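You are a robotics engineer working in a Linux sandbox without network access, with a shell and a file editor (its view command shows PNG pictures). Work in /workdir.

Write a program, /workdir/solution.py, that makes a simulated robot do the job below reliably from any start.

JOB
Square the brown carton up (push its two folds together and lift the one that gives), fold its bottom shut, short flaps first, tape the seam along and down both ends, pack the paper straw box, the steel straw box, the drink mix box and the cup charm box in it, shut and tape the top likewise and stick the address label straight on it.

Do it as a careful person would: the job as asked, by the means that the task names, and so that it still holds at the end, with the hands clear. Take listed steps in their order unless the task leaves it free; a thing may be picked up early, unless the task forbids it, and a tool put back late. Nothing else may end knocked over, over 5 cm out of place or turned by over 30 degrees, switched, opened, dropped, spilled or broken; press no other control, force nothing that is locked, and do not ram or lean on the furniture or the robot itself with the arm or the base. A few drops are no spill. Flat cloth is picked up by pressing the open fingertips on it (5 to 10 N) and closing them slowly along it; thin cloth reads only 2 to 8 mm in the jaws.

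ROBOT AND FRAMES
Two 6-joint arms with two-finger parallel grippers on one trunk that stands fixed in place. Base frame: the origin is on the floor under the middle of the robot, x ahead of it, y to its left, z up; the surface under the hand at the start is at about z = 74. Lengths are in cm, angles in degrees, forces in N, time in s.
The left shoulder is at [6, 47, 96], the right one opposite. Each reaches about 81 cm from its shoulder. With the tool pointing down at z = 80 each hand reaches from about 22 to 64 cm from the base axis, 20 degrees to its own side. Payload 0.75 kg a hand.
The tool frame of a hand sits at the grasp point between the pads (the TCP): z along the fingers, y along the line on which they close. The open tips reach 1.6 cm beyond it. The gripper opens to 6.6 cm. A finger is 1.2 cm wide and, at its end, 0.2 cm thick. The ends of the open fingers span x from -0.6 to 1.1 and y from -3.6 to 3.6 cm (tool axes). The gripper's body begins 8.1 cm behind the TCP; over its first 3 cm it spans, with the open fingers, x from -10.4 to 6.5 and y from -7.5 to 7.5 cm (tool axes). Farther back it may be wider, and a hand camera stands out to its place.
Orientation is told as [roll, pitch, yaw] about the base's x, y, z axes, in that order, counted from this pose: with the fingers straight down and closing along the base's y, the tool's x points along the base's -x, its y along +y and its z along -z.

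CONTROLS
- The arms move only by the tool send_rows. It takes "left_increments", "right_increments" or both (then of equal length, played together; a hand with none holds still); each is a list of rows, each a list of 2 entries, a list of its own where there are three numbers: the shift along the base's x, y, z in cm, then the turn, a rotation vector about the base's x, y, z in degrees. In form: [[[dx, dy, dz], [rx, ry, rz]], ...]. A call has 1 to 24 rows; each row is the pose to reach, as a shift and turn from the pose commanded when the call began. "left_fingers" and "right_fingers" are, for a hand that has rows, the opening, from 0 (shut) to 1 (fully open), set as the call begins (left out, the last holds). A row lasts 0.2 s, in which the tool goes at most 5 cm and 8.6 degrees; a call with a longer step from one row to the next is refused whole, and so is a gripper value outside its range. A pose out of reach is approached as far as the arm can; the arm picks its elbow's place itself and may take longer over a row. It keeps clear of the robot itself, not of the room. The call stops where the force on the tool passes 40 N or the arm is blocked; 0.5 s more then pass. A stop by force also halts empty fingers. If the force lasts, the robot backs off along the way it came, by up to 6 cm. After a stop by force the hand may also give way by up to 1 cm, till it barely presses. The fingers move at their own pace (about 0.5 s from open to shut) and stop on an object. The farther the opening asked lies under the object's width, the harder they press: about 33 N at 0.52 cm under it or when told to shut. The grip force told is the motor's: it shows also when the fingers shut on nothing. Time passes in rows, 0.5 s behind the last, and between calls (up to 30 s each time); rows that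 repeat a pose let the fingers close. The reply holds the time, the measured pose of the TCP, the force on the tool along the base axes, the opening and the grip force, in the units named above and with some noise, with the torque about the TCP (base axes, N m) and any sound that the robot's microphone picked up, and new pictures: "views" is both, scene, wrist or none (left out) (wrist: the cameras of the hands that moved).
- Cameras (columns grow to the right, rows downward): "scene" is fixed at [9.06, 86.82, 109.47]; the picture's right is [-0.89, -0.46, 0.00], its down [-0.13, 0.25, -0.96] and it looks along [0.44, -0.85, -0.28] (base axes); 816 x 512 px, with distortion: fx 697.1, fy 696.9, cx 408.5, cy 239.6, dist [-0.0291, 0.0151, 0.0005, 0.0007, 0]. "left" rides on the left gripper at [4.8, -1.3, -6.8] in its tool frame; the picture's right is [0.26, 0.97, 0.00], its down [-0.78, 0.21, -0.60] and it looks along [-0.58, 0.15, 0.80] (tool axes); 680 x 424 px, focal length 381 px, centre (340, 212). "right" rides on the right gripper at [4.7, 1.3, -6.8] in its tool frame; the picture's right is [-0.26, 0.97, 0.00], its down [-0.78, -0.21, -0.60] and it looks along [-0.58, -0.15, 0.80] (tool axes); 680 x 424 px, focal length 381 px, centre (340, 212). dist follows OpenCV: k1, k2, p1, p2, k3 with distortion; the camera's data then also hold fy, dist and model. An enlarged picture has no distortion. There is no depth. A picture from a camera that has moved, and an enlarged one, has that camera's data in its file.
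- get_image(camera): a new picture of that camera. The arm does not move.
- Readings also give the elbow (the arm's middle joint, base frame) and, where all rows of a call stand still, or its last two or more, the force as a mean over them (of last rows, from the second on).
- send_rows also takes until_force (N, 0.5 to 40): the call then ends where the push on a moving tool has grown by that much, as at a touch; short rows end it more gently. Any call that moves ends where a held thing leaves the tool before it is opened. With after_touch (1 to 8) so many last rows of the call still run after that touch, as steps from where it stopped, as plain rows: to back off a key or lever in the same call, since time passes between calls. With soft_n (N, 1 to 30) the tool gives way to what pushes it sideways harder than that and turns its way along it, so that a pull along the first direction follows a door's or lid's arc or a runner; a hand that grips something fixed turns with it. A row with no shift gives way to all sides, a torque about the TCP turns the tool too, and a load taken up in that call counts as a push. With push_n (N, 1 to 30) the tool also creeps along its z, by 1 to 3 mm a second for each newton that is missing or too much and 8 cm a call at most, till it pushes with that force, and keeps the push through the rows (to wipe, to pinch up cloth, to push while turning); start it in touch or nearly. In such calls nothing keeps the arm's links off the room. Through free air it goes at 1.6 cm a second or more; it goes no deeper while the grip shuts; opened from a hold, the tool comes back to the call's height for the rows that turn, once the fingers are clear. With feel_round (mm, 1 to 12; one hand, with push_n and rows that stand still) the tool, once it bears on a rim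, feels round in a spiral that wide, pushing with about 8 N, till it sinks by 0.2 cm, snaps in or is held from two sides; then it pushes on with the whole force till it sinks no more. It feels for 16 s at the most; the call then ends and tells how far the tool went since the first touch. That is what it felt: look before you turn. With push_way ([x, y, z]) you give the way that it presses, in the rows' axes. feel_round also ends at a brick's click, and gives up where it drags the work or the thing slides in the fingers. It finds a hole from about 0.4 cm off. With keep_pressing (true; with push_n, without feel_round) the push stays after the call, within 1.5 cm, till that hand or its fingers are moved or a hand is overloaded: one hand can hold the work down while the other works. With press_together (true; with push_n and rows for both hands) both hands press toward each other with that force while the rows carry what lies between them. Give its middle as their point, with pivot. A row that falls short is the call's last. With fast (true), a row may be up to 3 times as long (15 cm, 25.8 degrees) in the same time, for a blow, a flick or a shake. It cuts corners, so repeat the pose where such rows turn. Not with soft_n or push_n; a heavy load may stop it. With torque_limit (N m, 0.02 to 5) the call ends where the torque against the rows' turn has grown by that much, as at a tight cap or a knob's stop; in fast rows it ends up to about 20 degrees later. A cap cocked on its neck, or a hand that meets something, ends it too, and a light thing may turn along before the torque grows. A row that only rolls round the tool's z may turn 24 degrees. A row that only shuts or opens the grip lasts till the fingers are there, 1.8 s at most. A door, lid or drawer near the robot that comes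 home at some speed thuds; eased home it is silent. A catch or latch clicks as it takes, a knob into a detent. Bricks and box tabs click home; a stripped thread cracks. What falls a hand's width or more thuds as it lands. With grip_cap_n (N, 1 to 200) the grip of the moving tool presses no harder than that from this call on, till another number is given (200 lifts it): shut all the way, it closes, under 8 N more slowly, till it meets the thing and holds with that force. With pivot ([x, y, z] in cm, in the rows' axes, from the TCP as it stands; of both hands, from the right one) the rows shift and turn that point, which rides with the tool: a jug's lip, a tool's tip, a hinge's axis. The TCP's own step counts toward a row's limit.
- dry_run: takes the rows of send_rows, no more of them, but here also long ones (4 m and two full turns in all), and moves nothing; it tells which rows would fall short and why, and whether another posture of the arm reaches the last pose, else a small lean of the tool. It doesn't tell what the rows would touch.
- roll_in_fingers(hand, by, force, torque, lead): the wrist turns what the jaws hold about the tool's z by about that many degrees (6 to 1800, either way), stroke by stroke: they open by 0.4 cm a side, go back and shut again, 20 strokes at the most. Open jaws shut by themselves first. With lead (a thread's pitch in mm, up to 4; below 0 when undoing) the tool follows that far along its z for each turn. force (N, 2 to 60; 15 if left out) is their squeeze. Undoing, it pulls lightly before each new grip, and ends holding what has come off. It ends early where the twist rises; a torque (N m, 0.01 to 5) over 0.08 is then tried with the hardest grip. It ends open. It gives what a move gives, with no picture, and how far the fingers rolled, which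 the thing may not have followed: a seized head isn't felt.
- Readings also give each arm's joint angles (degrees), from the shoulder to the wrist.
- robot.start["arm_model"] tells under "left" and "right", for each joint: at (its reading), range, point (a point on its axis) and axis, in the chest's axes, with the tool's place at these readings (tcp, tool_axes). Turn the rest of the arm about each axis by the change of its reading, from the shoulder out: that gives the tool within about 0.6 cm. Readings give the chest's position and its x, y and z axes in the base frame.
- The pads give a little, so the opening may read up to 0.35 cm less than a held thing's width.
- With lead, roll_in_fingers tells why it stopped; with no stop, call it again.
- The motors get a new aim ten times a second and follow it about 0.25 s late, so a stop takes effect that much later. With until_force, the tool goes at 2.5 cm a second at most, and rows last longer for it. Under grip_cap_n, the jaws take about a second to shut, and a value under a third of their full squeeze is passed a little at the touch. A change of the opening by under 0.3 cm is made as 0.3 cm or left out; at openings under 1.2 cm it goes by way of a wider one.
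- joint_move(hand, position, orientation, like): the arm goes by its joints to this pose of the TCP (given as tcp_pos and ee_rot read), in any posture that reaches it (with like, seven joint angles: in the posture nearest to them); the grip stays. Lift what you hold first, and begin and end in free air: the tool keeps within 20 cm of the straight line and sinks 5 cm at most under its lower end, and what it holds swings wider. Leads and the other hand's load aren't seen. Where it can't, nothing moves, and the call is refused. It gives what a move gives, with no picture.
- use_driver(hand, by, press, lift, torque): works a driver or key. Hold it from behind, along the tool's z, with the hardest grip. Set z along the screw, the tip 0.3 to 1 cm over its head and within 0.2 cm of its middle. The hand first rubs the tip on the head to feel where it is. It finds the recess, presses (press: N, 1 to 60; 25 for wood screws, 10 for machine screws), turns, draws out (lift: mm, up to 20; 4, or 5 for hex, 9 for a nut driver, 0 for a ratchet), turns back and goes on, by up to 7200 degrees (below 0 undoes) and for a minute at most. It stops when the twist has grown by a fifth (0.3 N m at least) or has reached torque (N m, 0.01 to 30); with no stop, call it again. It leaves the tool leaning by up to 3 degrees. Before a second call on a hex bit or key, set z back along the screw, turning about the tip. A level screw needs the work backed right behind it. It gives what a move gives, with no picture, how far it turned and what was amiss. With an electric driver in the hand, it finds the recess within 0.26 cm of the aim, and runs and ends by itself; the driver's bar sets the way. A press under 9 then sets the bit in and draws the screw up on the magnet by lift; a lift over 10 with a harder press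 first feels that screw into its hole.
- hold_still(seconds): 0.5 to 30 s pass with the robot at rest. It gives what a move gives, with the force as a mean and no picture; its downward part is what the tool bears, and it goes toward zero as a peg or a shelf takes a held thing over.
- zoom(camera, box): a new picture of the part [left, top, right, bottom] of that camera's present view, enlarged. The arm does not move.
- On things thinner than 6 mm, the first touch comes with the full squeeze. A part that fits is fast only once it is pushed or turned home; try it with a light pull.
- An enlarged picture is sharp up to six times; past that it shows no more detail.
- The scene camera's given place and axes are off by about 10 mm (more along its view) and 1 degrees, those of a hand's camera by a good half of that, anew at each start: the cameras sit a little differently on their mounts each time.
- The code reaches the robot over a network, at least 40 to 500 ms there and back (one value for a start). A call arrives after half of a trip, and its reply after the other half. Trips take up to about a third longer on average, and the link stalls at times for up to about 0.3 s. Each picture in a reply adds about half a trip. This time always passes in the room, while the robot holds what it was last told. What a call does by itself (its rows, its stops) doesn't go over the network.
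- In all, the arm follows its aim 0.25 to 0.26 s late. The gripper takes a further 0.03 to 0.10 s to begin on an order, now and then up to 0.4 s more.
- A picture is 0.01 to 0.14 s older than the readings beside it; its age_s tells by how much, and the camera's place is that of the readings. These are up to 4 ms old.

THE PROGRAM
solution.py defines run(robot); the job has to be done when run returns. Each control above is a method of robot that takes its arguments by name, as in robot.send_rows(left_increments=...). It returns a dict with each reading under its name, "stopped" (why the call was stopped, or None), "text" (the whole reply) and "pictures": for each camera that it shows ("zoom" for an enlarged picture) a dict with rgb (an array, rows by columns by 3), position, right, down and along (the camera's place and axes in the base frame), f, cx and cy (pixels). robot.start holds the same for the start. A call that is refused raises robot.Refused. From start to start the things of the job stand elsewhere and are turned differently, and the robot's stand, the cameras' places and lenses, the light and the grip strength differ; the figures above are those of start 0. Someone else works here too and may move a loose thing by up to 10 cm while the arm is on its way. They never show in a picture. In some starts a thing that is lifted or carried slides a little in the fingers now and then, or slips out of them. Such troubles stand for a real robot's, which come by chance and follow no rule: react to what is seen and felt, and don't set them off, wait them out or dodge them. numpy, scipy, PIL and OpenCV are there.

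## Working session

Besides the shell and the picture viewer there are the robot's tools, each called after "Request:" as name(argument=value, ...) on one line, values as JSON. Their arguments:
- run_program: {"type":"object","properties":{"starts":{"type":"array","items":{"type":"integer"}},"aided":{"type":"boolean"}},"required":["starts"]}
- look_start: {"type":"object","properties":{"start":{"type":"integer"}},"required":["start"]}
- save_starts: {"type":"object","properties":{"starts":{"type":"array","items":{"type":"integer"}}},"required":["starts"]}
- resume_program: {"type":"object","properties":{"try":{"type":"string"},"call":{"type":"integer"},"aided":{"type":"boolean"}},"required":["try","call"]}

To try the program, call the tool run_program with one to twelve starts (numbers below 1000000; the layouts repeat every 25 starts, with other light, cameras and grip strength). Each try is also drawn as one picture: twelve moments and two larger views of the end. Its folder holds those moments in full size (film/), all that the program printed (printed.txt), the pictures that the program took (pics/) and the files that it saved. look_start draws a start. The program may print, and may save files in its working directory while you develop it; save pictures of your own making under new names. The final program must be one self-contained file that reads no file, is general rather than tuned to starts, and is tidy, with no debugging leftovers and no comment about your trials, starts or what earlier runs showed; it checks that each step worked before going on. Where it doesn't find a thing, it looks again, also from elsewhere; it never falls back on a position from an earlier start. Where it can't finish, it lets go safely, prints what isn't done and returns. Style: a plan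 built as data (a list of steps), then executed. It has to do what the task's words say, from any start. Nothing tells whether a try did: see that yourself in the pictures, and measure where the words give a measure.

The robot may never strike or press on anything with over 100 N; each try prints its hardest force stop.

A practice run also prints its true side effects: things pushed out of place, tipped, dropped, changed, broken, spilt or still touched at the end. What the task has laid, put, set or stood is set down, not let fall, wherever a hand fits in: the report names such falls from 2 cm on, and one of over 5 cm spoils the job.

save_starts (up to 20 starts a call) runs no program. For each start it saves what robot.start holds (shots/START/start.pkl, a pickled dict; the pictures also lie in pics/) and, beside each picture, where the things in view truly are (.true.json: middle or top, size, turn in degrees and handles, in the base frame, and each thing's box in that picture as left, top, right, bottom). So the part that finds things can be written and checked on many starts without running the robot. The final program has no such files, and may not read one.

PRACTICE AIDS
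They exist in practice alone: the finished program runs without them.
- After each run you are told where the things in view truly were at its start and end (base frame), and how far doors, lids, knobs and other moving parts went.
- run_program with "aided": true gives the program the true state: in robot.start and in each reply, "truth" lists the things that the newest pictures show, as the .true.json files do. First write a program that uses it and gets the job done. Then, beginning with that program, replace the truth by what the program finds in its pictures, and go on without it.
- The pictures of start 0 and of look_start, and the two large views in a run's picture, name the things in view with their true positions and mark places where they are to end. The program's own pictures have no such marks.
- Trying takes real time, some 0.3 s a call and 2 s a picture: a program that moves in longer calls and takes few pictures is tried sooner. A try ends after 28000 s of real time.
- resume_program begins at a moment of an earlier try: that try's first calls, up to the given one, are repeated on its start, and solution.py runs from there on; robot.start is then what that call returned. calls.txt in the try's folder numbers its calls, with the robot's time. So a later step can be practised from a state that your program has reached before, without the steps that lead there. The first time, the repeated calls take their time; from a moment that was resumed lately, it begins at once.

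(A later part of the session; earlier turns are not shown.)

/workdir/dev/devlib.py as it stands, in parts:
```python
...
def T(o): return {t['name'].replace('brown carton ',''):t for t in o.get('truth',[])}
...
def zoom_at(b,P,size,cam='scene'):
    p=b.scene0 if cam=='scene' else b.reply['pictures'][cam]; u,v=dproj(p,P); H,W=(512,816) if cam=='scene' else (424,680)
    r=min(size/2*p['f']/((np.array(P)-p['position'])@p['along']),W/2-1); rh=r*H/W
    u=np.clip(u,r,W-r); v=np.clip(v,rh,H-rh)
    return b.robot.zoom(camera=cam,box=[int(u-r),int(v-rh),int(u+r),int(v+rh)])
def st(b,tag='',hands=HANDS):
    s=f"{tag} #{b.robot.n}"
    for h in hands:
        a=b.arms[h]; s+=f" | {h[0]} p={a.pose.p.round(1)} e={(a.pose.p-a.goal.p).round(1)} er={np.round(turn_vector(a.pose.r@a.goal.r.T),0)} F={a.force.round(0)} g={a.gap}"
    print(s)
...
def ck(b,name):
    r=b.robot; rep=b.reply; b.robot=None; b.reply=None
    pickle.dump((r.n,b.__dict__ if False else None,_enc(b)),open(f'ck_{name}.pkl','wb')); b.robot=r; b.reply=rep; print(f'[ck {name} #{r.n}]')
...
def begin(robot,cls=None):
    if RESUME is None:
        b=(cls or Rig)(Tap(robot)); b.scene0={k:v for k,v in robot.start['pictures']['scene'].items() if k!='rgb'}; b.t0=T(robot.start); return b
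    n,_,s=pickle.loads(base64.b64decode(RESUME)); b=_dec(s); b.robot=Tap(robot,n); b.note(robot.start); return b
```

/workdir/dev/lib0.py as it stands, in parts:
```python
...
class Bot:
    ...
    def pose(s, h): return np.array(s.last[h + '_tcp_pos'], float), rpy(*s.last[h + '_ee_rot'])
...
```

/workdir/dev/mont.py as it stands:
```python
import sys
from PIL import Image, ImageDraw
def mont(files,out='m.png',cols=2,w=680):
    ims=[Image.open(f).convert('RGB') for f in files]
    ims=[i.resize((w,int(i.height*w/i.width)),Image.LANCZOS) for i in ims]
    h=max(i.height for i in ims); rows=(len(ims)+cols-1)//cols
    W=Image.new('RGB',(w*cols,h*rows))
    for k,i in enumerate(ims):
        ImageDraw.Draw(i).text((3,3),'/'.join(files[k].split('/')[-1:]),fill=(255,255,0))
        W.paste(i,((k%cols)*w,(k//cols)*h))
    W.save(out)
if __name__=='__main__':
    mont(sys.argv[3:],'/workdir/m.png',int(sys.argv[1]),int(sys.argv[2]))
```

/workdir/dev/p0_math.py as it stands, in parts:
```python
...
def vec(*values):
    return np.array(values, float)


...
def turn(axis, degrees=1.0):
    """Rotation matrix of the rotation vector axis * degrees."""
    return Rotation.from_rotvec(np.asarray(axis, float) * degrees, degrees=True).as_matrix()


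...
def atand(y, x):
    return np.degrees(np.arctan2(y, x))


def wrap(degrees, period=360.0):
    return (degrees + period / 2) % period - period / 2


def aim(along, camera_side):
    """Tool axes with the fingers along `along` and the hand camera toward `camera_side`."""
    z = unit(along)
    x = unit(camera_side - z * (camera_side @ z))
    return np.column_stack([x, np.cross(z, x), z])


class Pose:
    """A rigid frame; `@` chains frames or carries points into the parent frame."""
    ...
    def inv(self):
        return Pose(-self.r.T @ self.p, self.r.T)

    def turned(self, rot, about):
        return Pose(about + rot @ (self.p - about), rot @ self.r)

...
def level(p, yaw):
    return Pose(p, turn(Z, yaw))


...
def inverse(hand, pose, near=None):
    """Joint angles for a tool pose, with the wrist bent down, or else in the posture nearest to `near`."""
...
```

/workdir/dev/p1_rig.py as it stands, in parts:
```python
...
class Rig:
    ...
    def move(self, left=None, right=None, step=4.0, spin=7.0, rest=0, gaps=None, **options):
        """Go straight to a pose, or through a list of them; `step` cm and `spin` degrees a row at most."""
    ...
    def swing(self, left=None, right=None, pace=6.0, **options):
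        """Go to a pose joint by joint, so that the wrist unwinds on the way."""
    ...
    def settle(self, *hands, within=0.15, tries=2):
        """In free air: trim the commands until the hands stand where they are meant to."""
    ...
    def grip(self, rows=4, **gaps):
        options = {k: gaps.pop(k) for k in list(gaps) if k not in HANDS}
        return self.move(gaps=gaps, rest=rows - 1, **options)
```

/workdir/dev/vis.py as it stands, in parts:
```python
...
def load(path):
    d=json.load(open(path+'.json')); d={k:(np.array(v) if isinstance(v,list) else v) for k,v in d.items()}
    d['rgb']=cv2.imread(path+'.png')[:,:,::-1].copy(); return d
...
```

```bash
cd /workdir && cat dev/devlib.py && cat dev/b.sh && cat dev/zm.sh && cat dev/e2.py && ls dev runs
```

```text
import pickle, base64, sys
np.set_printoptions(precision=2, suppress=True, linewidth=200)
def rpy(r, p, y): return Rotation.from_euler('xyz', [r, p, y], degrees=True).as_matrix() @ TOOL_DOWN
def T(o): return {t['name'].replace('brown carton ',''):t for t in o.get('truth',[])}
def cst(o):
    t=T(o); s=' '.join(f"{''.join(w[0] for w in k.split())}={v['now']:.0f}" for k,v in sorted(t.items()) if 'now' in v)
    c=t.get('brown carton'); return s+(f" C={c['centre']} yaw={c['yaw']} tilt={c['tilt']}" if c else '')
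def gst(o):
    t=T(o); return ' '.join(f"{k}: {v['centre']} yaw={v['yaw']} tilt={v['tilt']} {v.get('handles','')}" for k,v in t.items() if 'tape' in k or 'address' in k)
def dproj(pic,P):
    d=np.array(P,float)-pic['position']; z=d@pic['along']
    return np.array([pic['cx']+pic['f']*(d@pic['right'])/z, pic['cy']+pic['f']*(d@pic['down'])/z])
def zoom_at(b,P,size,cam='scene'):
    p=b.scene0 if cam=='scene' else b.reply['pictures'][cam]; u,v=dproj(p,P); H,W=(512,816) if cam=='scene' else (424,680)
    r=min(size/2*p['f']/((np.array(P)-p['position'])@p['along']),W/2-1); rh=r*H/W
    u=np.clip(u,r,W-r); v=np.clip(v,rh,H-rh)
    return b.robot.zoom(camera=cam,box=[int(u-r),int(v-rh),int(u+r),int(v+rh)])
def st(b,tag='',hands=HANDS):
    s=f"{tag} #{b.robot.n}"
    for h in hands:
        a=b.arms[h]; s+=f" | {h[0]} p={a.pose.p.round(1)} e={(a.pose.p-a.goal.p).round(1)} er={np.round(turn_vector(a.pose.r@a.goal.r.T),0)} F={a.force.round(0)} g={a.gap}"
    print(s)
class Tap:
    def __init__(s,robot,n=0): s.r=robot; s.n=n; s.start=robot.start; s.Refused=robot.Refused
    def __getattr__(s,name):
        f=getattr(s.r,name)
        def call(**kw):
            s.n+=1; o=f(**kw)
            for l in o['text'].split('\n'):
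                if name in('send_rows','hold_still') and not l.startswith(('time','left_','right_','chest','stops so')) and 'joints allow' not in l: print(f'   >> #{s.n}',l[:260])
            return o
        return call
def ck(b,name):
    r=b.robot; rep=b.reply; b.robot=None; b.reply=None
    pickle.dump((r.n,b.__dict__ if False else None,_enc(b)),open(f'ck_{name}.pkl','wb')); b.robot=r; b.reply=rep; print(f'[ck {name} #{r.n}]')
def _enc(b):
    import io
    class P(pickle.Pickler):
        def persistent_id(s,o):
            if isinstance(o,type) and globals().get(o.__name__) is o and o.__module__==__name__: return o.__name__
    f=io.BytesIO(); P(f).dump(b); return f.getvalue()
def _dec(s):
    import io
    class U(pickle.Unpickler):
        def persistent_load(s,n): return globals()[n]
    return U(io.BytesIO(s)).load()
RESUME=None
def begin(robot,cls=None):
    if RESUME is None:
        b=(cls or Rig)(Tap(robot)); b.scene0={k:v for k,v in robot.start['pictures']['scene'].items() if k!='rgb'}; b.t0=T(robot.start); return b
    n,_,s=pickle.loads(base64.b64decode(RESUME)); b=_dec(s); b.robot=Tap(robot,n); b.note(robot.start); return b
#!/bin/bash
# usage: b.sh exp.py [try ckname]
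cd /workdir
cat $(ls dev/p[0-9]*.py) dev/devlib.py > solution.py
if [ -n "$2" ]; then python3 - <<P >> solution.py
import base64,pickle,sys
d=open('runs/$2/ck_$3.pkl','rb').read(); print('RESUME=%r'%base64.b64encode(d)); print('resume $2 call',pickle.loads(d)[0],file=sys.stderr)
P
fi
cat dev/$1 >> solution.py; python3 -m py_compile solution.py; date
#!/bin/bash
# usage: zm.sh run cols width pattern [tail n]
cd /workdir/runs/$1*/pics; python3 /workdir/dev/mont.py $2 $3 $(ls *.png | grep -v ^000 | grep -E "$4" | tail -${5:-100} | head -${6:-100})
def run(robot):
    b=begin(robot)
    G=level([50.9,-44.6,76.9],-2)
    hold=Pose([-5.5,-1.83,-1.0],aim(-Z,-X))   # tool in gun frame
    g=(G@hold); g=g.turned(turn(Z,3.5),g.p)
    b.swing(right=g+10*Z); b.move(right=g+5*Z,rest=1,gaps=dict(right=5)); b.settle('right')
    b.move(right=g,step=2,rest=1); b.grip(right=0,views='wrist'); st(b,'shut',['right'])
    ck(b,'grip')
    for h in (3,6,9,12,15):
        b.move(right=g+h*Z,step=1,rest=3,views='wrist'); st(b,h,['right']); print(b.right.torque); o=zoom_at(b,G.p+5*Z,40); print(gst(o))
    b.note(b.robot.hold_still(seconds=20)); o=zoom_at(b,G.p+5*Z,40); print(gst(o))
dev:
b.sh
devlib.py
e1.py
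e2.py
kin.py
lib0.py
mont.py
p0_math.py
p1_rig.py
vis.py
zm.sh

runs:
002_start1
004_start0
005_start0
006_start0
007_start0
008_start0
009_start0
010_start3
010_start31
010_start57
011_start0
012_start0
013_start0
```

View /workdir/start0/pics/000_scene.png

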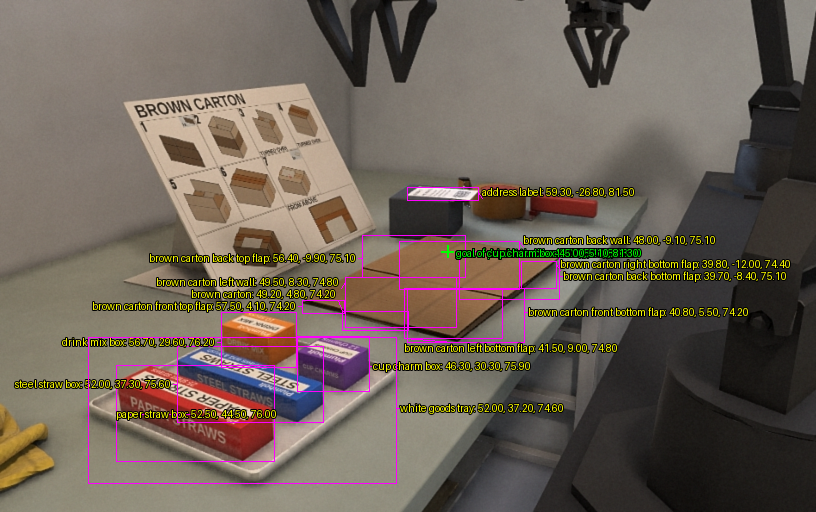

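```bash
cd /workdir && python3 -c "
import json
for t in json.load(open('shots/0/pics/000_scene.true.json')): print(t)
"; cat dev/e1.py; cat dev/vis.py; cat dev/mont.py; cat runs/009_start0/printed.txt | cut -c1-260 | tail -40
```

```text
time_s
things
def run(robot):
    rng=np.random.default_rng(0); last=robot.start; log=[]
    def meas(h): return Pose(last[h+'_tcp_pos'],rpy(*last[h+'_ee_rot']))
    cmd={h:meas(h) for h in HANDS}
    for k in range(70):
        args={}; new={}
        for h in HANDS:
            s=1 if h=='left' else -1
            while True:
                if k%3==0: t=Pose([rng.uniform(35,55),s*rng.uniform(14,40),rng.uniform(95,110)],turn(Z,-s*rng.uniform(0,90))@turn(Y,rng.uniform(-35,15))@TOOL_DOWN)
                else: t=Pose(cmd[h].p+rng.normal(size=3)*(1.5 if k%3==1 else .5),turn(rng.normal(size=3)*(4 if k%3==1 else 1.5))@cmd[h].r)
                if reachable(h,t) and inverse(h,t)[4]>25: break
            new[h]=t
        n=int(max(max(cmd[h].gap(new[h])[0]/4,cmd[h].gap(new[h])[1]/7) for h in HANDS))+1
        for h in HANDS:
            P=[cmd[h].toward(new[h],(i+1)/n) for i in range(n)]+[new[h]]*(2 if k%2 else 0)
            args[h+'_increments']=[[(p.p-cmd[h].p).tolist(),turn_vector(p.r@cmd[h].r.T).tolist()] for p in P]
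        last=robot.send_rows(**args); cmd=new
        if last['stopped']: print(last['stopped']); break
        log.append((k,{h:(cmd[h].p,cmd[h].r) for h in HANDS},{a:b for a,b in last.items() if a not in('pictures',)}))
    pickle.dump(log,open('log.pkl','wb'))
import json, numpy as np, cv2
def load(path):
    d=json.load(open(path+'.json')); d={k:(np.array(v) if isinstance(v,list) else v) for k,v in d.items()}
    d['rgb']=cv2.imread(path+'.png')[:,:,::-1].copy(); return d
def proj(pic,P):
    d=np.asarray(P,float)-pic['position']; z=d@pic['along']; x=(d@pic['right'])/z; y=(d@pic['down'])/z
    if 'dist' in pic:
        k1,k2,p1,p2,k3=pic['dist']; r=x*x+y*y; g=1+k1*r+k2*r*r+k3*r**3
        x,y=x*g+2*p1*x*y+p2*(r+2*x*x), y*g+p1*(r+2*y*y)+2*p2*x*y
    return np.stack([pic['cx']+pic['f']*x, pic['cy']+pic.get('fy',pic['f'])*y],-1)
def ortho(pic,z,x0,x1,y0,y1,s=20):
    X,Y=np.meshgrid(np.arange(x1,x0,-1/s),np.arange(y1,y0,-1/s),indexing='ij')
    uv=proj(pic,np.stack([X,Y,X*0+z],-1)).astype(np.float32)
    im=cv2.remap(pic['rgb'],uv[...,0],uv[...,1],cv2.INTER_LINEAR)
    for x in range(int(np.ceil(x0)),int(x1)+1):
        if x%5==0: cv2.line(im,(0,int((x1-x)*s)),(im.shape[1],int((x1-x)*s)),(0,255,0),1); cv2.putText(im,str(x),(0,int((x1-x)*s)),0,.4,(255,255,0))
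    for y in range(int(np.ceil(y0)),int(y1)+1):
        if y%5==0: cv2.line(im,(int((y1-y)*s),0),(int((y1-y)*s),im.shape[0]),(0,255,0),1); cv2.putText(im,str(y),(int((y1-y)*s),10),0,.4,(255,255,0))
    return im
def save(n,im): cv2.imwrite(n,im[:,:,::-1])
import sys
from PIL import Image, ImageDraw
def mont(files,out='m.png',cols=2,w=680):
    ims=[Image.open(f).convert('RGB') for f in files]
    ims=[i.resize((w,int(i.height*w/i.width)),Image.LANCZOS) for i in ims]
    h=max(i.height for i in ims); rows=(len(ims)+cols-1)//cols
    W=Image.new('RGB',(w*cols,h*rows))
    for k,i in enumerate(ims):
        ImageDraw.Draw(i).text((3,3),'/'.join(files[k].split('/')[-1:]),fill=(255,255,0))
        W.paste(i,((k%cols)*w,(k//cols)*h))
    W.save(out)
if __name__=='__main__':
    mont(sys.argv[3:],'/workdir/m.png',int(sys.argv[1]),int(sys.argv[2]))
btf=0 bw=178 fbf=0 ftf=0 lbf=0 ltf=0 lw=2 rbf=-0 C=[49.7, 5.2, 76.2] yaw=-95.0 tilt=11
 t=17.3 | l p=[47.91 11.21 75.96] e=[2.43 3.   0.27] er=[-0.  -0.2  2.8] F=[ 5.34 10.11  7.58] g=5.26 | r p=[ 43.33 -21.96  84.66] e=[ 0.36 -1.39 -0.1 ] er=[-0.7  2.2 -0.3] F=[ 7.75 -2.12  1.65] g=5.29
bbf=-0 btf=0 bw=136 ftf=1 lbf=0 ltf=0 lw=44 rbf=-0 rw=44 C=[46.4, -0.4, 74.4] yaw=-95.0 tilt=1
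-14 t=19.7 | l p=[47.61 10.89 75.94] e=[2.13 2.68 0.25] er=[-0.1  0.   2.5] F=[3.31 8.81 7.23] g=5.29 | r p=[ 44.13 -18.08  87.84] e=[ 0.8  -1.71  0.86] er=[ 0.5  1.4 -1.3] F=[ -6.38 -10.44   7.71] g=5.31
bbf=-0 btf=0 bw=113 lbf=0 ltf=0 lw=67 rbf=-0 rtf=-0 rw=67 C=[46.5, -0.8, 74.5] yaw=-96.0 tilt=2
back t=22.4 | l p=[45.87  8.93 75.93] e=[0.39 0.72 0.24] er=[-0.6  0.6  0.4] F=[0.58 2.43 4.93] g=5.29 | r p=[ 42.18 -25.43  85.28] e=[-0.37 -0.1  -0.2 ] er=[0.1 2.8 0.5] F=[ 9.46  3.99 -3.15] g=5.29
bbf=0 btf=0 bw=146 ftf=1 lbf=0 ltf=0 lw=34 rbf=-0 rw=34 C=[44.5, -2.7, 74.5] yaw=-93.0 tilt=2
-10 t=26.6 | l p=[45.88  8.93 75.93] e=[0.4  0.72 0.24] er=[-0.7  0.6  0.4] F=[0.39 2.78 5.72] g=5.29 | r p=[ 43.38 -12.92  87.16] e=[-0.3  -0.54  0.18] er=[0.1 2.  0.6] F=[-8.02 -6.96  0.23] g=5.29
bbf=0 btf=0 bw=146 ftf=1 lbf=0 ltf=0 lw=34 rbf=-0 rw=34 C=[44.5, -2.7, 74.5] yaw=-93.0 tilt=2
back t=29.3 | l p=[45.88  8.93 75.92] e=[0.4  0.72 0.23] er=[-0.7  0.6  0.5] F=[-0.03  2.59  5.91] g=5.29 | r p=[ 42.49 -21.49  85.17] e=[-0.41 -0.14 -0.31] er=[-0.1  2.8  0.6] F=[ 9.03  5.13 -3.41] g=5.29
bbf=0 btf=0 bw=146 ftf=1 lbf=0 ltf=0 lw=34 rbf=-0 rw=34 C=[44.5, -2.7, 74.5] yaw=-93.0 tilt=2
-7 t=33.3 | l p=[45.88  8.94 75.92] e=[0.4  0.73 0.23] er=[-0.7  0.6  0.5] F=[0.35 2.71 5.4 ] g=5.29 | r p=[43.63 -9.97 87.11] e=[-0.31 -0.57  0.13] er=[-0.   2.1  0.6] F=[-8.74 -7.53  0.39] g=5.29
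bbf=0 btf=0 bw=146 fbf=1 ftf=1 lbf=0 ltf=0 lw=34 rw=34 C=[44.5, -2.7, 74.5] yaw=-93.0 tilt=2
back t=36.0 | l p=[45.88  8.94 75.92] e=[0.4  0.73 0.23] er=[-0.7  0.6  0.5] F=[0.03 2.92 5.16] g=5.29 | r p=[ 42.71 -18.6   85.09] e=[-0.45 -0.24 -0.39] er=[-0.3  2.8  0.5] F=[ 9.14  5.89 -3.24] g=5.29
bbf=0 btf=0 bw=146 ftf=1 lbf=0 ltf=0 lw=34 rbf=-0 rw=34 C=[44.5, -2.7, 74.5] yaw=-93.0 tilt=2
bbf=0 btf=0 bw=146 ftf=1 lbf=0 ltf=0 lw=34 rbf=-0 rw=34 C=[44.5, -2.7, 74.5] yaw=-93.0 tilt=2
```

```bash
cd /workdir && python3 -c "
import json
for t in json.load(open('shots/0/pics/000_scene.true.json'))['things']: print(t)
"; ls runs/009_start0 runs/009_start0/film; cat runs/009_start0/solution.py | sed -n '/^def run/,$p'
```

```text
{'name': 'brown carton', 'centre': [49.2, 4.8, 74.2], 'size': [21.0, 9.6, 0.4], 'yaw': -95.0, 'tilt': 0, 'foot_top_z': [74.0, 74.3], 'box': [342, 311, 408, 330]}
{'name': 'paper straw box', 'centre': [52.5, 44.5, 76.0], 'size': [16.0, 4.0, 3.2], 'yaw': -4.0, 'tilt': 0, 'foot_top_z': [74.4, 77.6], 'box': [116, 365, 274, 461]}
{'name': 'brown carton inside', 'top': [45.0, 5.1, 81.3], 'size': [19.8, 12.8], 'yaw': -95.0}
{'name': 'steel straw box', 'centre': [52.0, 37.3, 75.6], 'size': [16.0, 4.0, 2.4], 'yaw': -4.0, 'tilt': 0, 'foot_top_z': [74.4, 76.8], 'box': [177, 346, 323, 422]}
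{'name': 'drink mix box', 'centre': [56.7, 29.6, 76.2], 'size': [7.0, 4.5, 3.6], 'yaw': -4.0, 'tilt': 0, 'foot_top_z': [74.4, 78.0], 'box': [221, 312, 296, 367]}
{'name': 'cup charm box', 'centre': [46.3, 30.3, 75.9], 'size': [6.0, 4.5, 3.0], 'yaw': -4.0, 'tilt': 0, 'foot_top_z': [74.4, 77.4], 'box': [297, 336, 369, 391]}
{'name': 'address label', 'centre': [59.3, -26.8, 81.5], 'size': [7.6, 11.4, 0.0], 'yaw': -80.0, 'tilt': 0, 'foot_top_z': [81.4, 81.6], 'box': [407, 187, 478, 200]}
{'name': 'brown carton back bottom flap', 'centre': [39.7, -8.4, 75.1], 'handles': [[36.7, -11.6, 75.1]], 'moves': 'turns', 'axis': [-0.08, -1.0, 0.0], 'pivot': [43.2, -8.7, 75.1], 'now': 0.0, 'shut_open': [90.0, 0.0], 'box': [459, 251, 559, 299]}
{'name': 'brown carton right bottom flap', 'centre': [39.8, -12.0, 74.4], 'handles': [[37.2, -9.5, 74.3]], 'moves': 'turns', 'axis': [0.08, 1.0, -0.03], 'pivot': [43.3, -12.3, 74.4], 'now': -0.0, 'shut_open': [90.0, 0.0], 'box': [521, 261, 556, 288]}
{'name': 'brown carton front bottom flap', 'centre': [40.8, 5.5, 74.2], 'handles': [[38.4, 9.1, 74.2]], 'moves': 'turns', 'axis': [0.08, 1.0, 0.0], 'pivot': [44.4, 5.2, 74.2], 'now': 0.0, 'shut_open': [90.0, 0.0], 'box': [407, 288, 524, 342]}
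{'name': 'brown carton left bottom flap', 'centre': [41.5, 9.0, 74.8], 'handles': [[38.6, 7.0, 74.9]], 'moves': 'turns', 'axis': [-0.08, -1.0, 0.03], 'pivot': [45.1, 8.7, 74.8], 'now': 0.0, 'shut_open': [90.0, 0.0], 'box': [404, 288, 502, 338]}
{'name': 'white goods tray', 'centre': [52.0, 37.2, 74.6], 'size': [22.0, 22.0, 1.2], 'yaw': -94.0, 'tilt': 0, 'foot_top_z': [74.0, 75.2], 'box': [88, 337, 396, 483]}
{'name': 'brown carton back wall', 'centre': [48.0, -9.1, 75.1], 'moves': 'turns', 'axis': [-1.0, 0.08, 0.0], 'pivot': [47.1, -19.6, 74.9], 'now': 178.0, 'shut_open': [90.0, 0.0], 'box': [399, 241, 519, 289]}
{'name': 'brown carton left wall', 'centre': [49.5, 8.3, 74.8], 'moves': 'turns', 'axis': [-1.0, 0.08, 0.0], 'pivot': [48.9, 1.3, 74.9], 'now': 2.0, 'shut_open': [90.0, 0.0], 'box': [345, 277, 456, 327]}
{'name': 'brown carton back top flap', 'centre': [56.4, -9.9, 75.1], 'handles': [[59.1, -10.1, 75.1]], 'moves': 'turns', 'axis': [0.08, 1.0, 0.0], 'pivot': [52.8, -9.6, 75.1], 'now': 0.0, 'shut_open': [90.0, 0.0], 'box': [362, 235, 465, 277]}
{'name': 'brown carton front top flap', 'centre': [57.5, 4.1, 74.2], 'handles': [[60.3, 3.9, 74.2]], 'moves': 'turns', 'axis': [-0.08, -1.0, 0.0], 'pivot': [54.0, 4.4, 74.2], 'now': 0.0, 'shut_open': [90.0, 0.0], 'box': [302, 300, 344, 313]}
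runs/009_start0:
calls.txt
film
film.png
pics
printed.txt
solution.py

runs/009_start0/film:
00_0s.png
01_6s.png
02_6s.png
03_13s.png
04_20s.png
05_20s.png
06_27s.png
07_27s.png
08_33s.png
09_57s.png
10_57s.png
11_57s.png
def run(robot):
    b=Bot(robot); b.scene=robot.start['pictures']['scene']
    c=T(robot.start)['brown carton']; C=np.array(c['centre']); C[2]=74; Rc=rv([0,0,c['yaw']+90]); v,u,z=Rc.T
    RL=Rc@rv([-5,0,0])@rpy(0,0,-90); RR=Rc@rv([22,0,0])@rpy(0,0,90)
    def tip(P,R): return (P-1.6*R[:,2],R)
    b.go(left=tip(C+13*u+10*z,RL),right=tip(C-26.5*u+15*z,RR),hold=2,lf=.8,rf=.8)
    b.go(left=tip(C+13*u+.1*z,RL),right=tip(C-26.5*u-.3*z,RR),hold=2,v=2)
    b.go(left=tip(C+8*u+.1*z,RL),right=tip(C-22*u-.3*z,RR),hold=2,v=1)
    def rt(a,r=12): 
        A=np.radians(a); return tip(C-(10.5+r*np.cos(A))*u+(12.5*np.sin(A)-.3)*z,RR)
    for a in (10,20,35,45):
        b.go(right=rt(a,11.5),v=1)
    print(cst(zoom_at(b,C-7*u+5*z,50)))
    C=C-7*u-4*v; RL=Rc@rv([-42,0,0])@rpy(0,0,-90)
    b.go(left=tip(C+9*u+.5*z,RL),right=rt(50),v=1,w=4,hold=2); st(b); print(cst(zoom_at(b,C+5*z,50)))
    for x in (-14,-10,-7):
        b.go(right=tip(C+x*u+11.5*z,RR),hold=2,v=1); st(b,x); print(cst(zoom_at(b,C+5*z,50)))
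        b.go(right=tip(C+(x-9)*u+10*z,RR),hold=4,v=2); st(b,'back'); print(cst(zoom_at(b,C+5*z,50)))
    b.last=robot.hold_still(seconds=20); print(cst(zoom_at(b,C+5*z,50)))
```

Request:
look_start(start=3)

```text
time: 0.0
left_tcp_pos: [35.43, 22.16, 105.58]
left_ee_rot: [0.8, 0.9, -0.2]
left_contact_force: [-0.2, 0.2, -0.4]
left_torque: [0.03, 0.04, 0.03]
left_finger_gap: 6.6
left_grasp_force: 0.0
left_joint angles: [40.2, 5.8, 0.0, 83.6, 0.0, 91.9, 39.9]
left_elbow: [12.9, 41.2, 125.2]
right_tcp_pos: [27.12, -9.79, 105.54]
right_ee_rot: [-1.0, 0.7, 0.3]
right_contact_force: [-0.1, -0.6, 0.5]
right_torque: [-0.02, 0.02, 0.02]
right_finger_gap: 6.6
right_grasp_force: 0.0
right_joint angles: [60.3, 14.5, 0.0, 71.7, 0.2, 95.0, 60.0]
right_elbow: [12.6, -35.38, 123.48]
chest position: [-0.01, 0.01, 96.0]
chest axes: [[1.0, 0.0, 0.0], [0.0, 1.0, 0.0], [0.0, 0.0, 1.0]]
pictures: runs/014_start3/pics/000_scene.png, runs/014_start3/pics/000_right.png, runs/014_start3/pics/000_left.png
```

View /workdir/runs/009_start0/film.png

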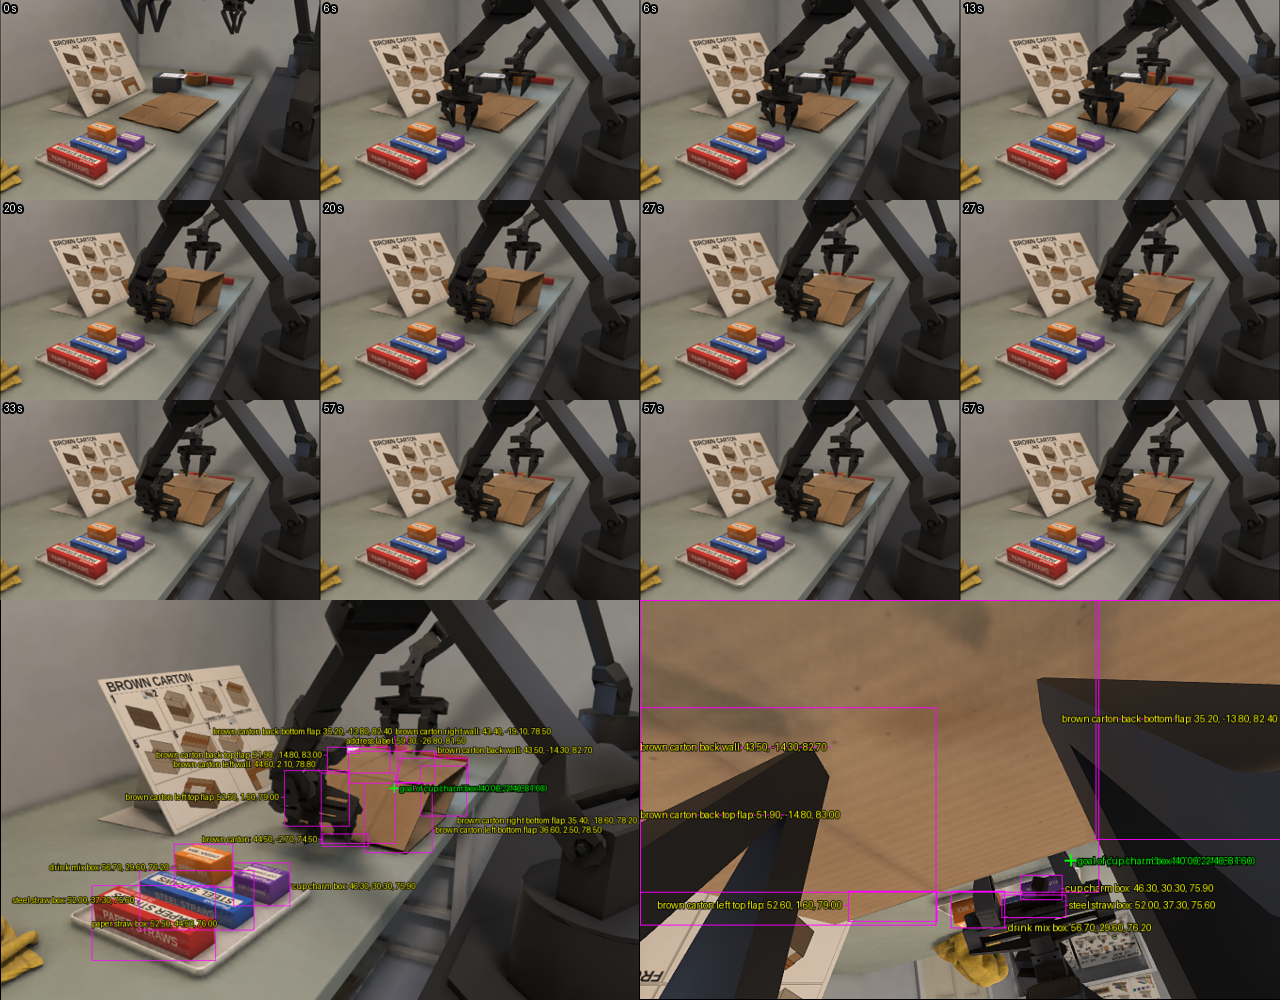

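```bash
cd /workdir && ls runs/002_start1/pics runs/004_start0/pics runs/005_start0/pics runs/006_start0/pics; ls *.png
```

```text
runs/002_start1/pics:
000_left.json
000_left.png
000_right.json
000_right.png
000_scene.json
000_scene.png

runs/004_start0/pics:
000_left.json
000_left.png
000_right.json
000_right.png
000_scene.json
000_scene.png
001_zoom.json
001_zoom.png
002_zoom.json
002_zoom.png
003_left.json
003_left.png
003_right.json
003_right.png
003_scene.json
003_scene.png
004_left.json
004_left.png
004_right.json
004_right.png
005_left.json
005_left.png
005_right.json
005_right.png
006_right.json
006_right.png
009_right.json
009_right.png
010_right.json
010_right.png

runs/005_start0/pics:
000_left.json
000_left.png
000_right.json
000_right.png
000_scene.json
000_scene.png
001_left.json
001_left.png
001_right.json
001_right.png
001_scene.json
001_scene.png
002_zoom.json
002_zoom.png
003_left.json
003_left.png
003_scene.json
003_scene.png
004_zoom.json
004_zoom.png
006_right.json
006_right.png
007_zoom.json
007_zoom.png
008_right.json
008_right.png
010_zoom.json
010_zoom.png
011_right.json
011_right.png
012_zoom.json
012_zoom.png
015_right.json
015_right.png
016_zoom.json
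016_zoom.png

runs/006_start0/pics:
000_left.json
000_left.png
000_right.json
000_right.png
000_scene.json
000_scene.png
002_zoom.json
002_zoom.png
005_zoom.json
005_zoom.png
007_left.json
007_left.png
007_right.json
007_right.png
007_scene.json
007_scene.png
015_zoom.json
015_zoom.png
m.png
```

```bash
cd /workdir && python3 dev/mont.py 2 680 runs/005_start0/pics/006_right.png runs/005_start0/pics/008_right.png runs/005_start0/pics/011_right.png runs/005_start0/pics/012_zoom.png runs/005_start0/pics/015_right.png runs/005_start0/pics/016_zoom.png
```

```text
(no output)
```

View /workdir/m.png

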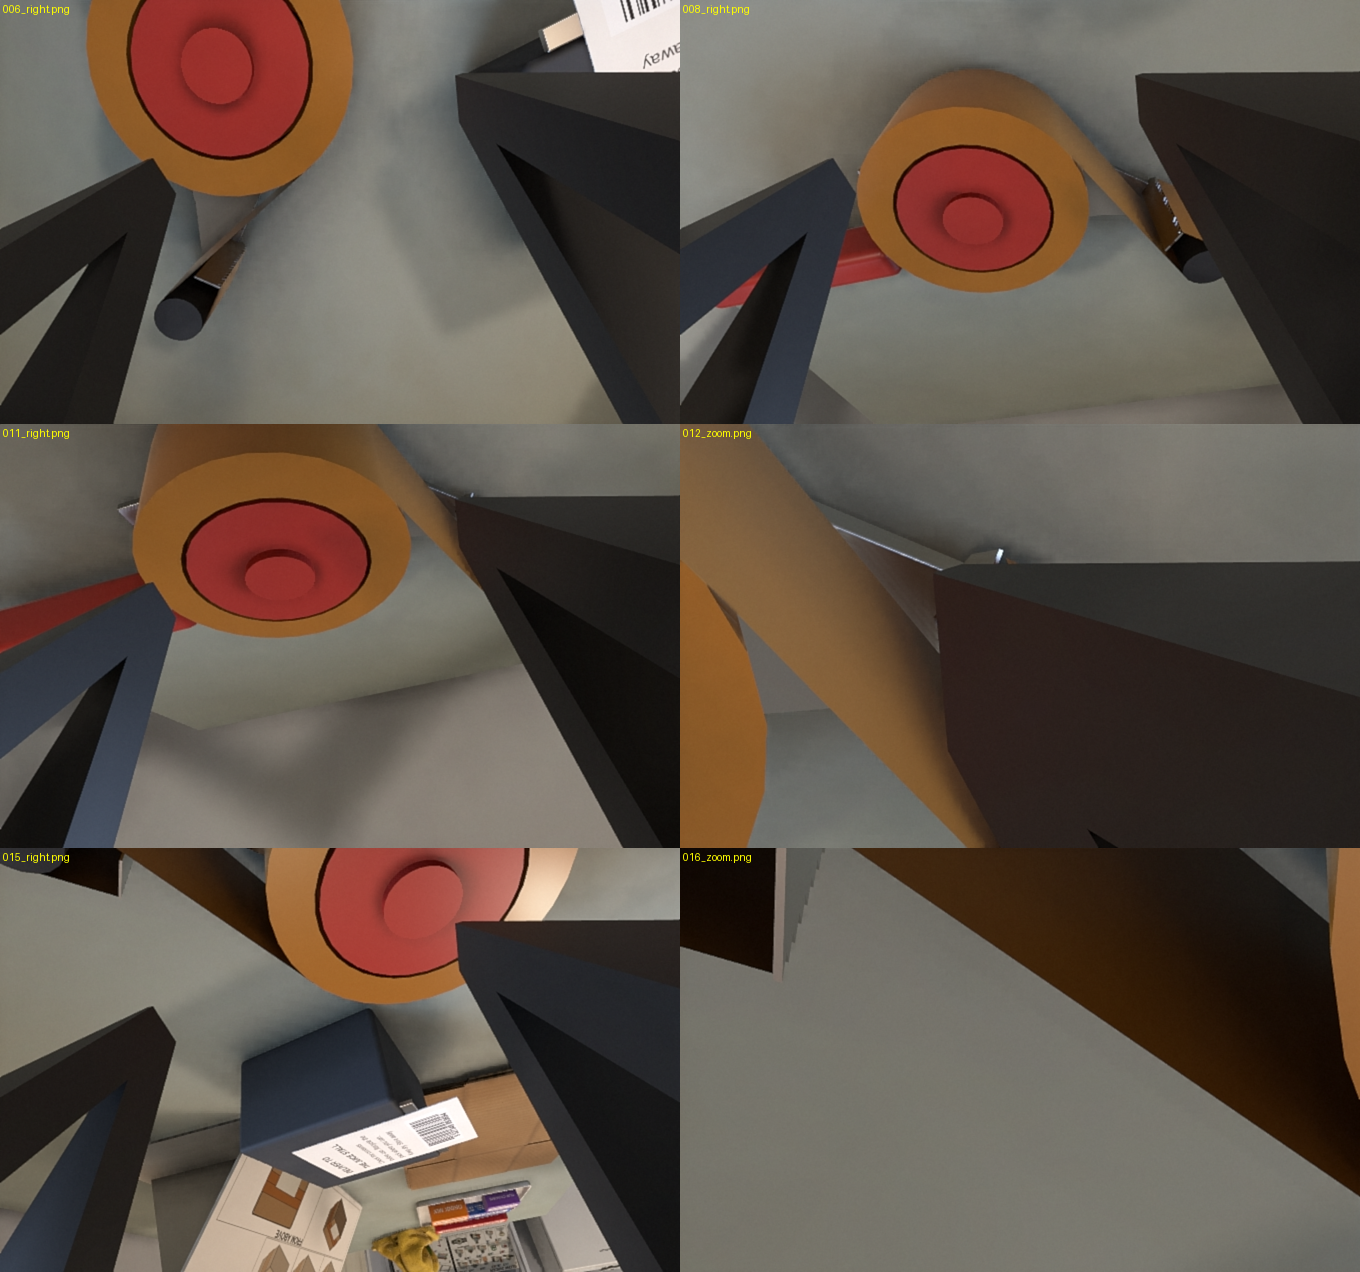

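```bash
cd /workdir && cat runs/013_start0/printed.txt | cut -c1-200; dev/zm.sh 013 4 420 'right|zoom' 12
```

```text
shut #6 | r p=[ 45.5 -46.3  76.1] e=[ 0.1 -0.1  0.2] er=[-0. -0. -1.] F=[-0.  0.  5.] g=2.17
[ck grip #6]
3 #7 | r p=[ 45.2 -46.4  78.6] e=[-0.1 -0.2 -0.3] er=[-0.  0. -0.] F=[ -1.   0. -10.] g=2.17
[-0.1   0.1   0.11]
address label: [59.3, -26.8, 81.5] yaw=-80.0 tilt=0  red tape gun: [50.9, -44.9, 78.7] yaw=-2.0 tilt=7 [[41.5, -46.3, 79.9]]
6 #9 | r p=[ 45.6 -46.4  81.6] e=[ 0.3 -0.2 -0.3] er=[-0.  0. -0.] F=[  1.   0. -10.] g=2.17
[-0.07  0.03  0.09]
address label: [59.3, -26.8, 81.5] yaw=-80.0 tilt=0  red tape gun: [51.3, -44.9, 80.8] yaw=-2.0 tilt=16 [[42.3, -46.3, 83.4]]
9 #11 | r p=[ 45.8 -46.4  84.6] e=[ 0.4 -0.2 -0.3] er=[-0.  0. -0.] F=[  2.   0. -10.] g=2.17
[-0.11  0.06  0.11]
address label: [59.3, -26.8, 81.5] yaw=-80.0 tilt=0  red tape gun: [51.3, -44.8, 82.8] yaw=-2.0 tilt=25 [[42.8, -46.3, 86.7]]
12 #13 | r p=[ 45.9 -46.4  87.5] e=[ 0.6 -0.2 -0.4] er=[-0.  0. -0.] F=[  2.  -0. -10.] g=2.16
[-0.15  0.06  0.08]
address label: [59.3, -26.8, 81.5] yaw=-80.0 tilt=0  red tape gun: [51.2, -44.7, 84.8] yaw=-1.0 tilt=35 [[43.4, -46.4, 90.0]]
15 #15 | r p=[ 45.8 -46.4  90.3] e=[ 0.5 -0.2 -0.6] er=[-1.  1. -1.] F=[  1.   0. -11.] g=2.16
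[-0.11  0.16  0.05]
address label: [59.3, -26.8, 81.5] yaw=-80.0 tilt=0  red tape gun: [51.0, -44.7, 87.3] yaw=0.0 tilt=37 [[43.5, -46.4, 92.9]]
address label: [59.3, -26.8, 81.5] yaw=-80.0 tilt=0  red tape gun: [51.3, -44.7, 87.8] yaw=0.0 tilt=36 [[43.7, -46.4, 93.3]]
```

View /workdir/m.png

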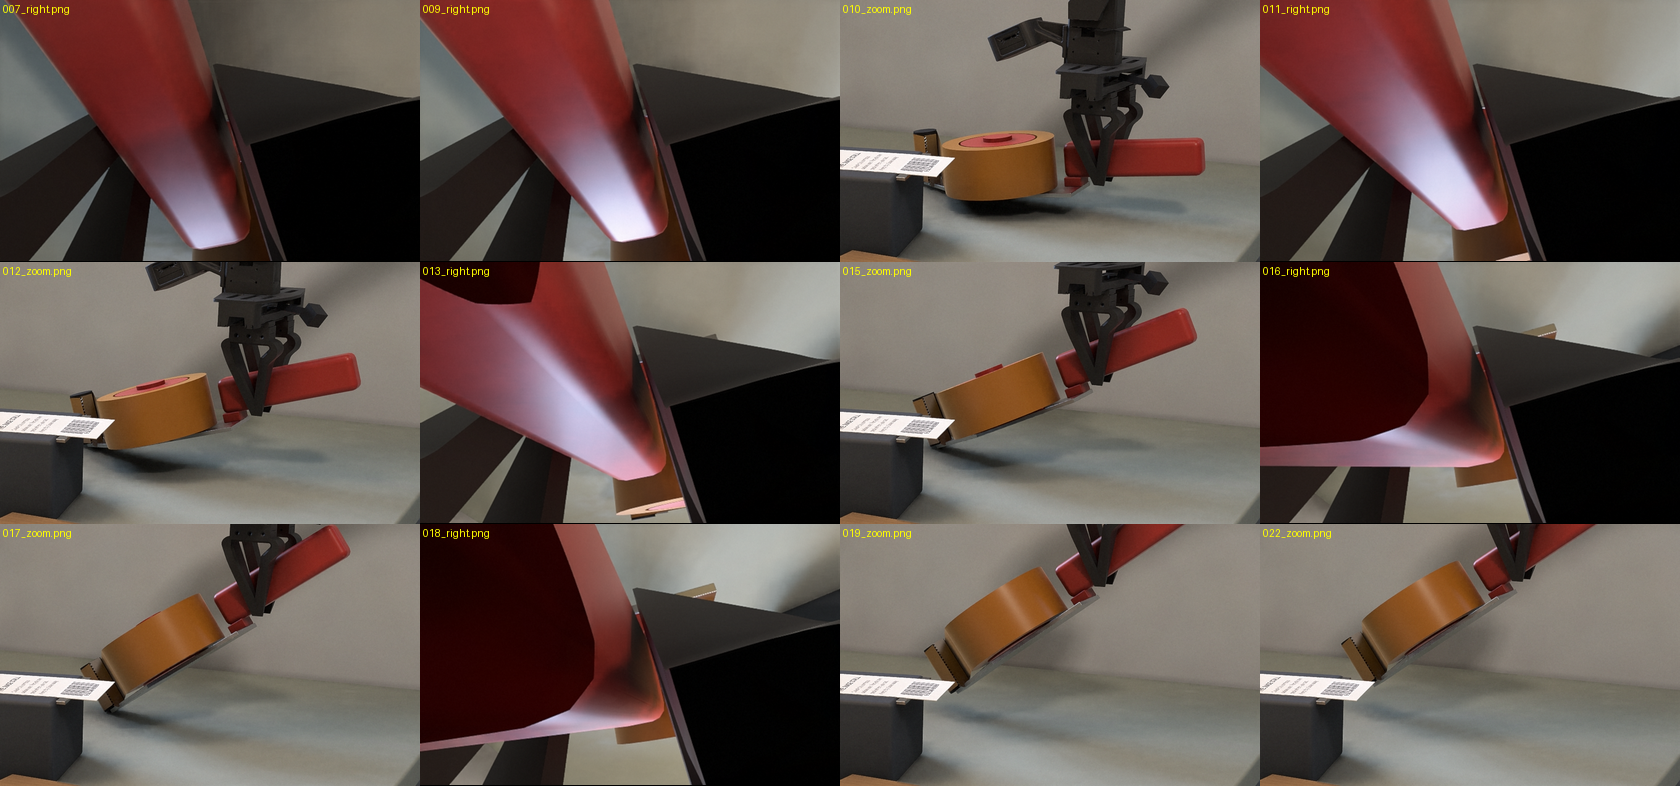

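```bash
cd /workdir && cat >> dev/devlib.py <<'E'
def gun_true(o,near):
    t=T(o).get('red tape gun')
    if t is None: return None
    c=np.array(t['centre']); h=np.array(t['handles'][0])
    def f(w):
        R=turn(w)@near.r; tl=np.degrees(np.arccos(np.clip(R[2,2],-1,1)))
        return np.r_[(c+R@vec(-9.35,-1.83,0.05)-h)/.05,(tl-t['tilt'])/.4,wrap(atand(R[1,0],R[0,0])-t['yaw'])*np.hypot(R[0,0],R[1,0])/.5*(abs(R[2,0])<.9),w/100]
    return Pose(c,turn(optimize.least_squares(f,np.zeros(3)+.01).x)@near.r)
E
cat > dev/e3.py <<'E'
def run(robot):
    b=begin(robot)
    G=level([50.9,-44.6,76.9],-2)
    hold=Pose([-9.5,-1.83,-0.3],aim(-Z,X))   # tool in gun frame
    g=(G@hold); g=g.turned(turn(Z,3.5),g.p)
    print(inverse('right',g))
    b.swing(right=g+10*Z); b.move(right=g+5*Z,rest=1,gaps=dict(right=5)); b.settle('right')
    b.move(right=g,step=2,rest=1); b.grip(right=0,views='wrist'); st(b,'shut',['right'])
    ck(b,'grip')
    est=[G]
    def look(tag):
        o=zoom_at(b,b.right.pose.p-8*Z,50); e=gun_true(o,est[0])
        if e is None: print(tag,'unseen'); return
        est[0]=e; h=e.inv()@b.right.pose
        print(tag,'gap',b.right.gap,'tcp in gun',h.p,'toolz',h.r[:,2],'beta',round(atand(h.r[0,2],-h.r[2,2]),1),'tooly',h.r[:,1],'nose z',(e@vec(15.3,-5,-2.9))[2].round(1),b.right.torque)
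    nose=G@vec(15.3,-5,-2.9)
    for a in (15,30,45,60,70):
        p=g.turned(turn(G.r[:,1],a),nose).p
        b.move(right=Pose(p,g.r),step=1,rest=2); look(a)
    top=Pose(p+8*Z,g.r)
    b.move(right=top,step=1,rest=3,views='wrist'); look('up')
    ck(b,'up')
    for a in (-15,-30,-45,0):
        b.move(right=top.turned(turn(Y,a),top.p),spin=3,rest=3,views='wrist'); look(f'pitch{a}')
    for a in (30,60,90):
        est[0]=Pose(est[0].p,turn(X,30)@est[0].r)
        b.move(right=top.turned(turn(X,a),top.p),spin=3,rest=3); look(f'roll{a}')
E
dev/b.sh e3.py
```

```text
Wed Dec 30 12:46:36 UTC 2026
```

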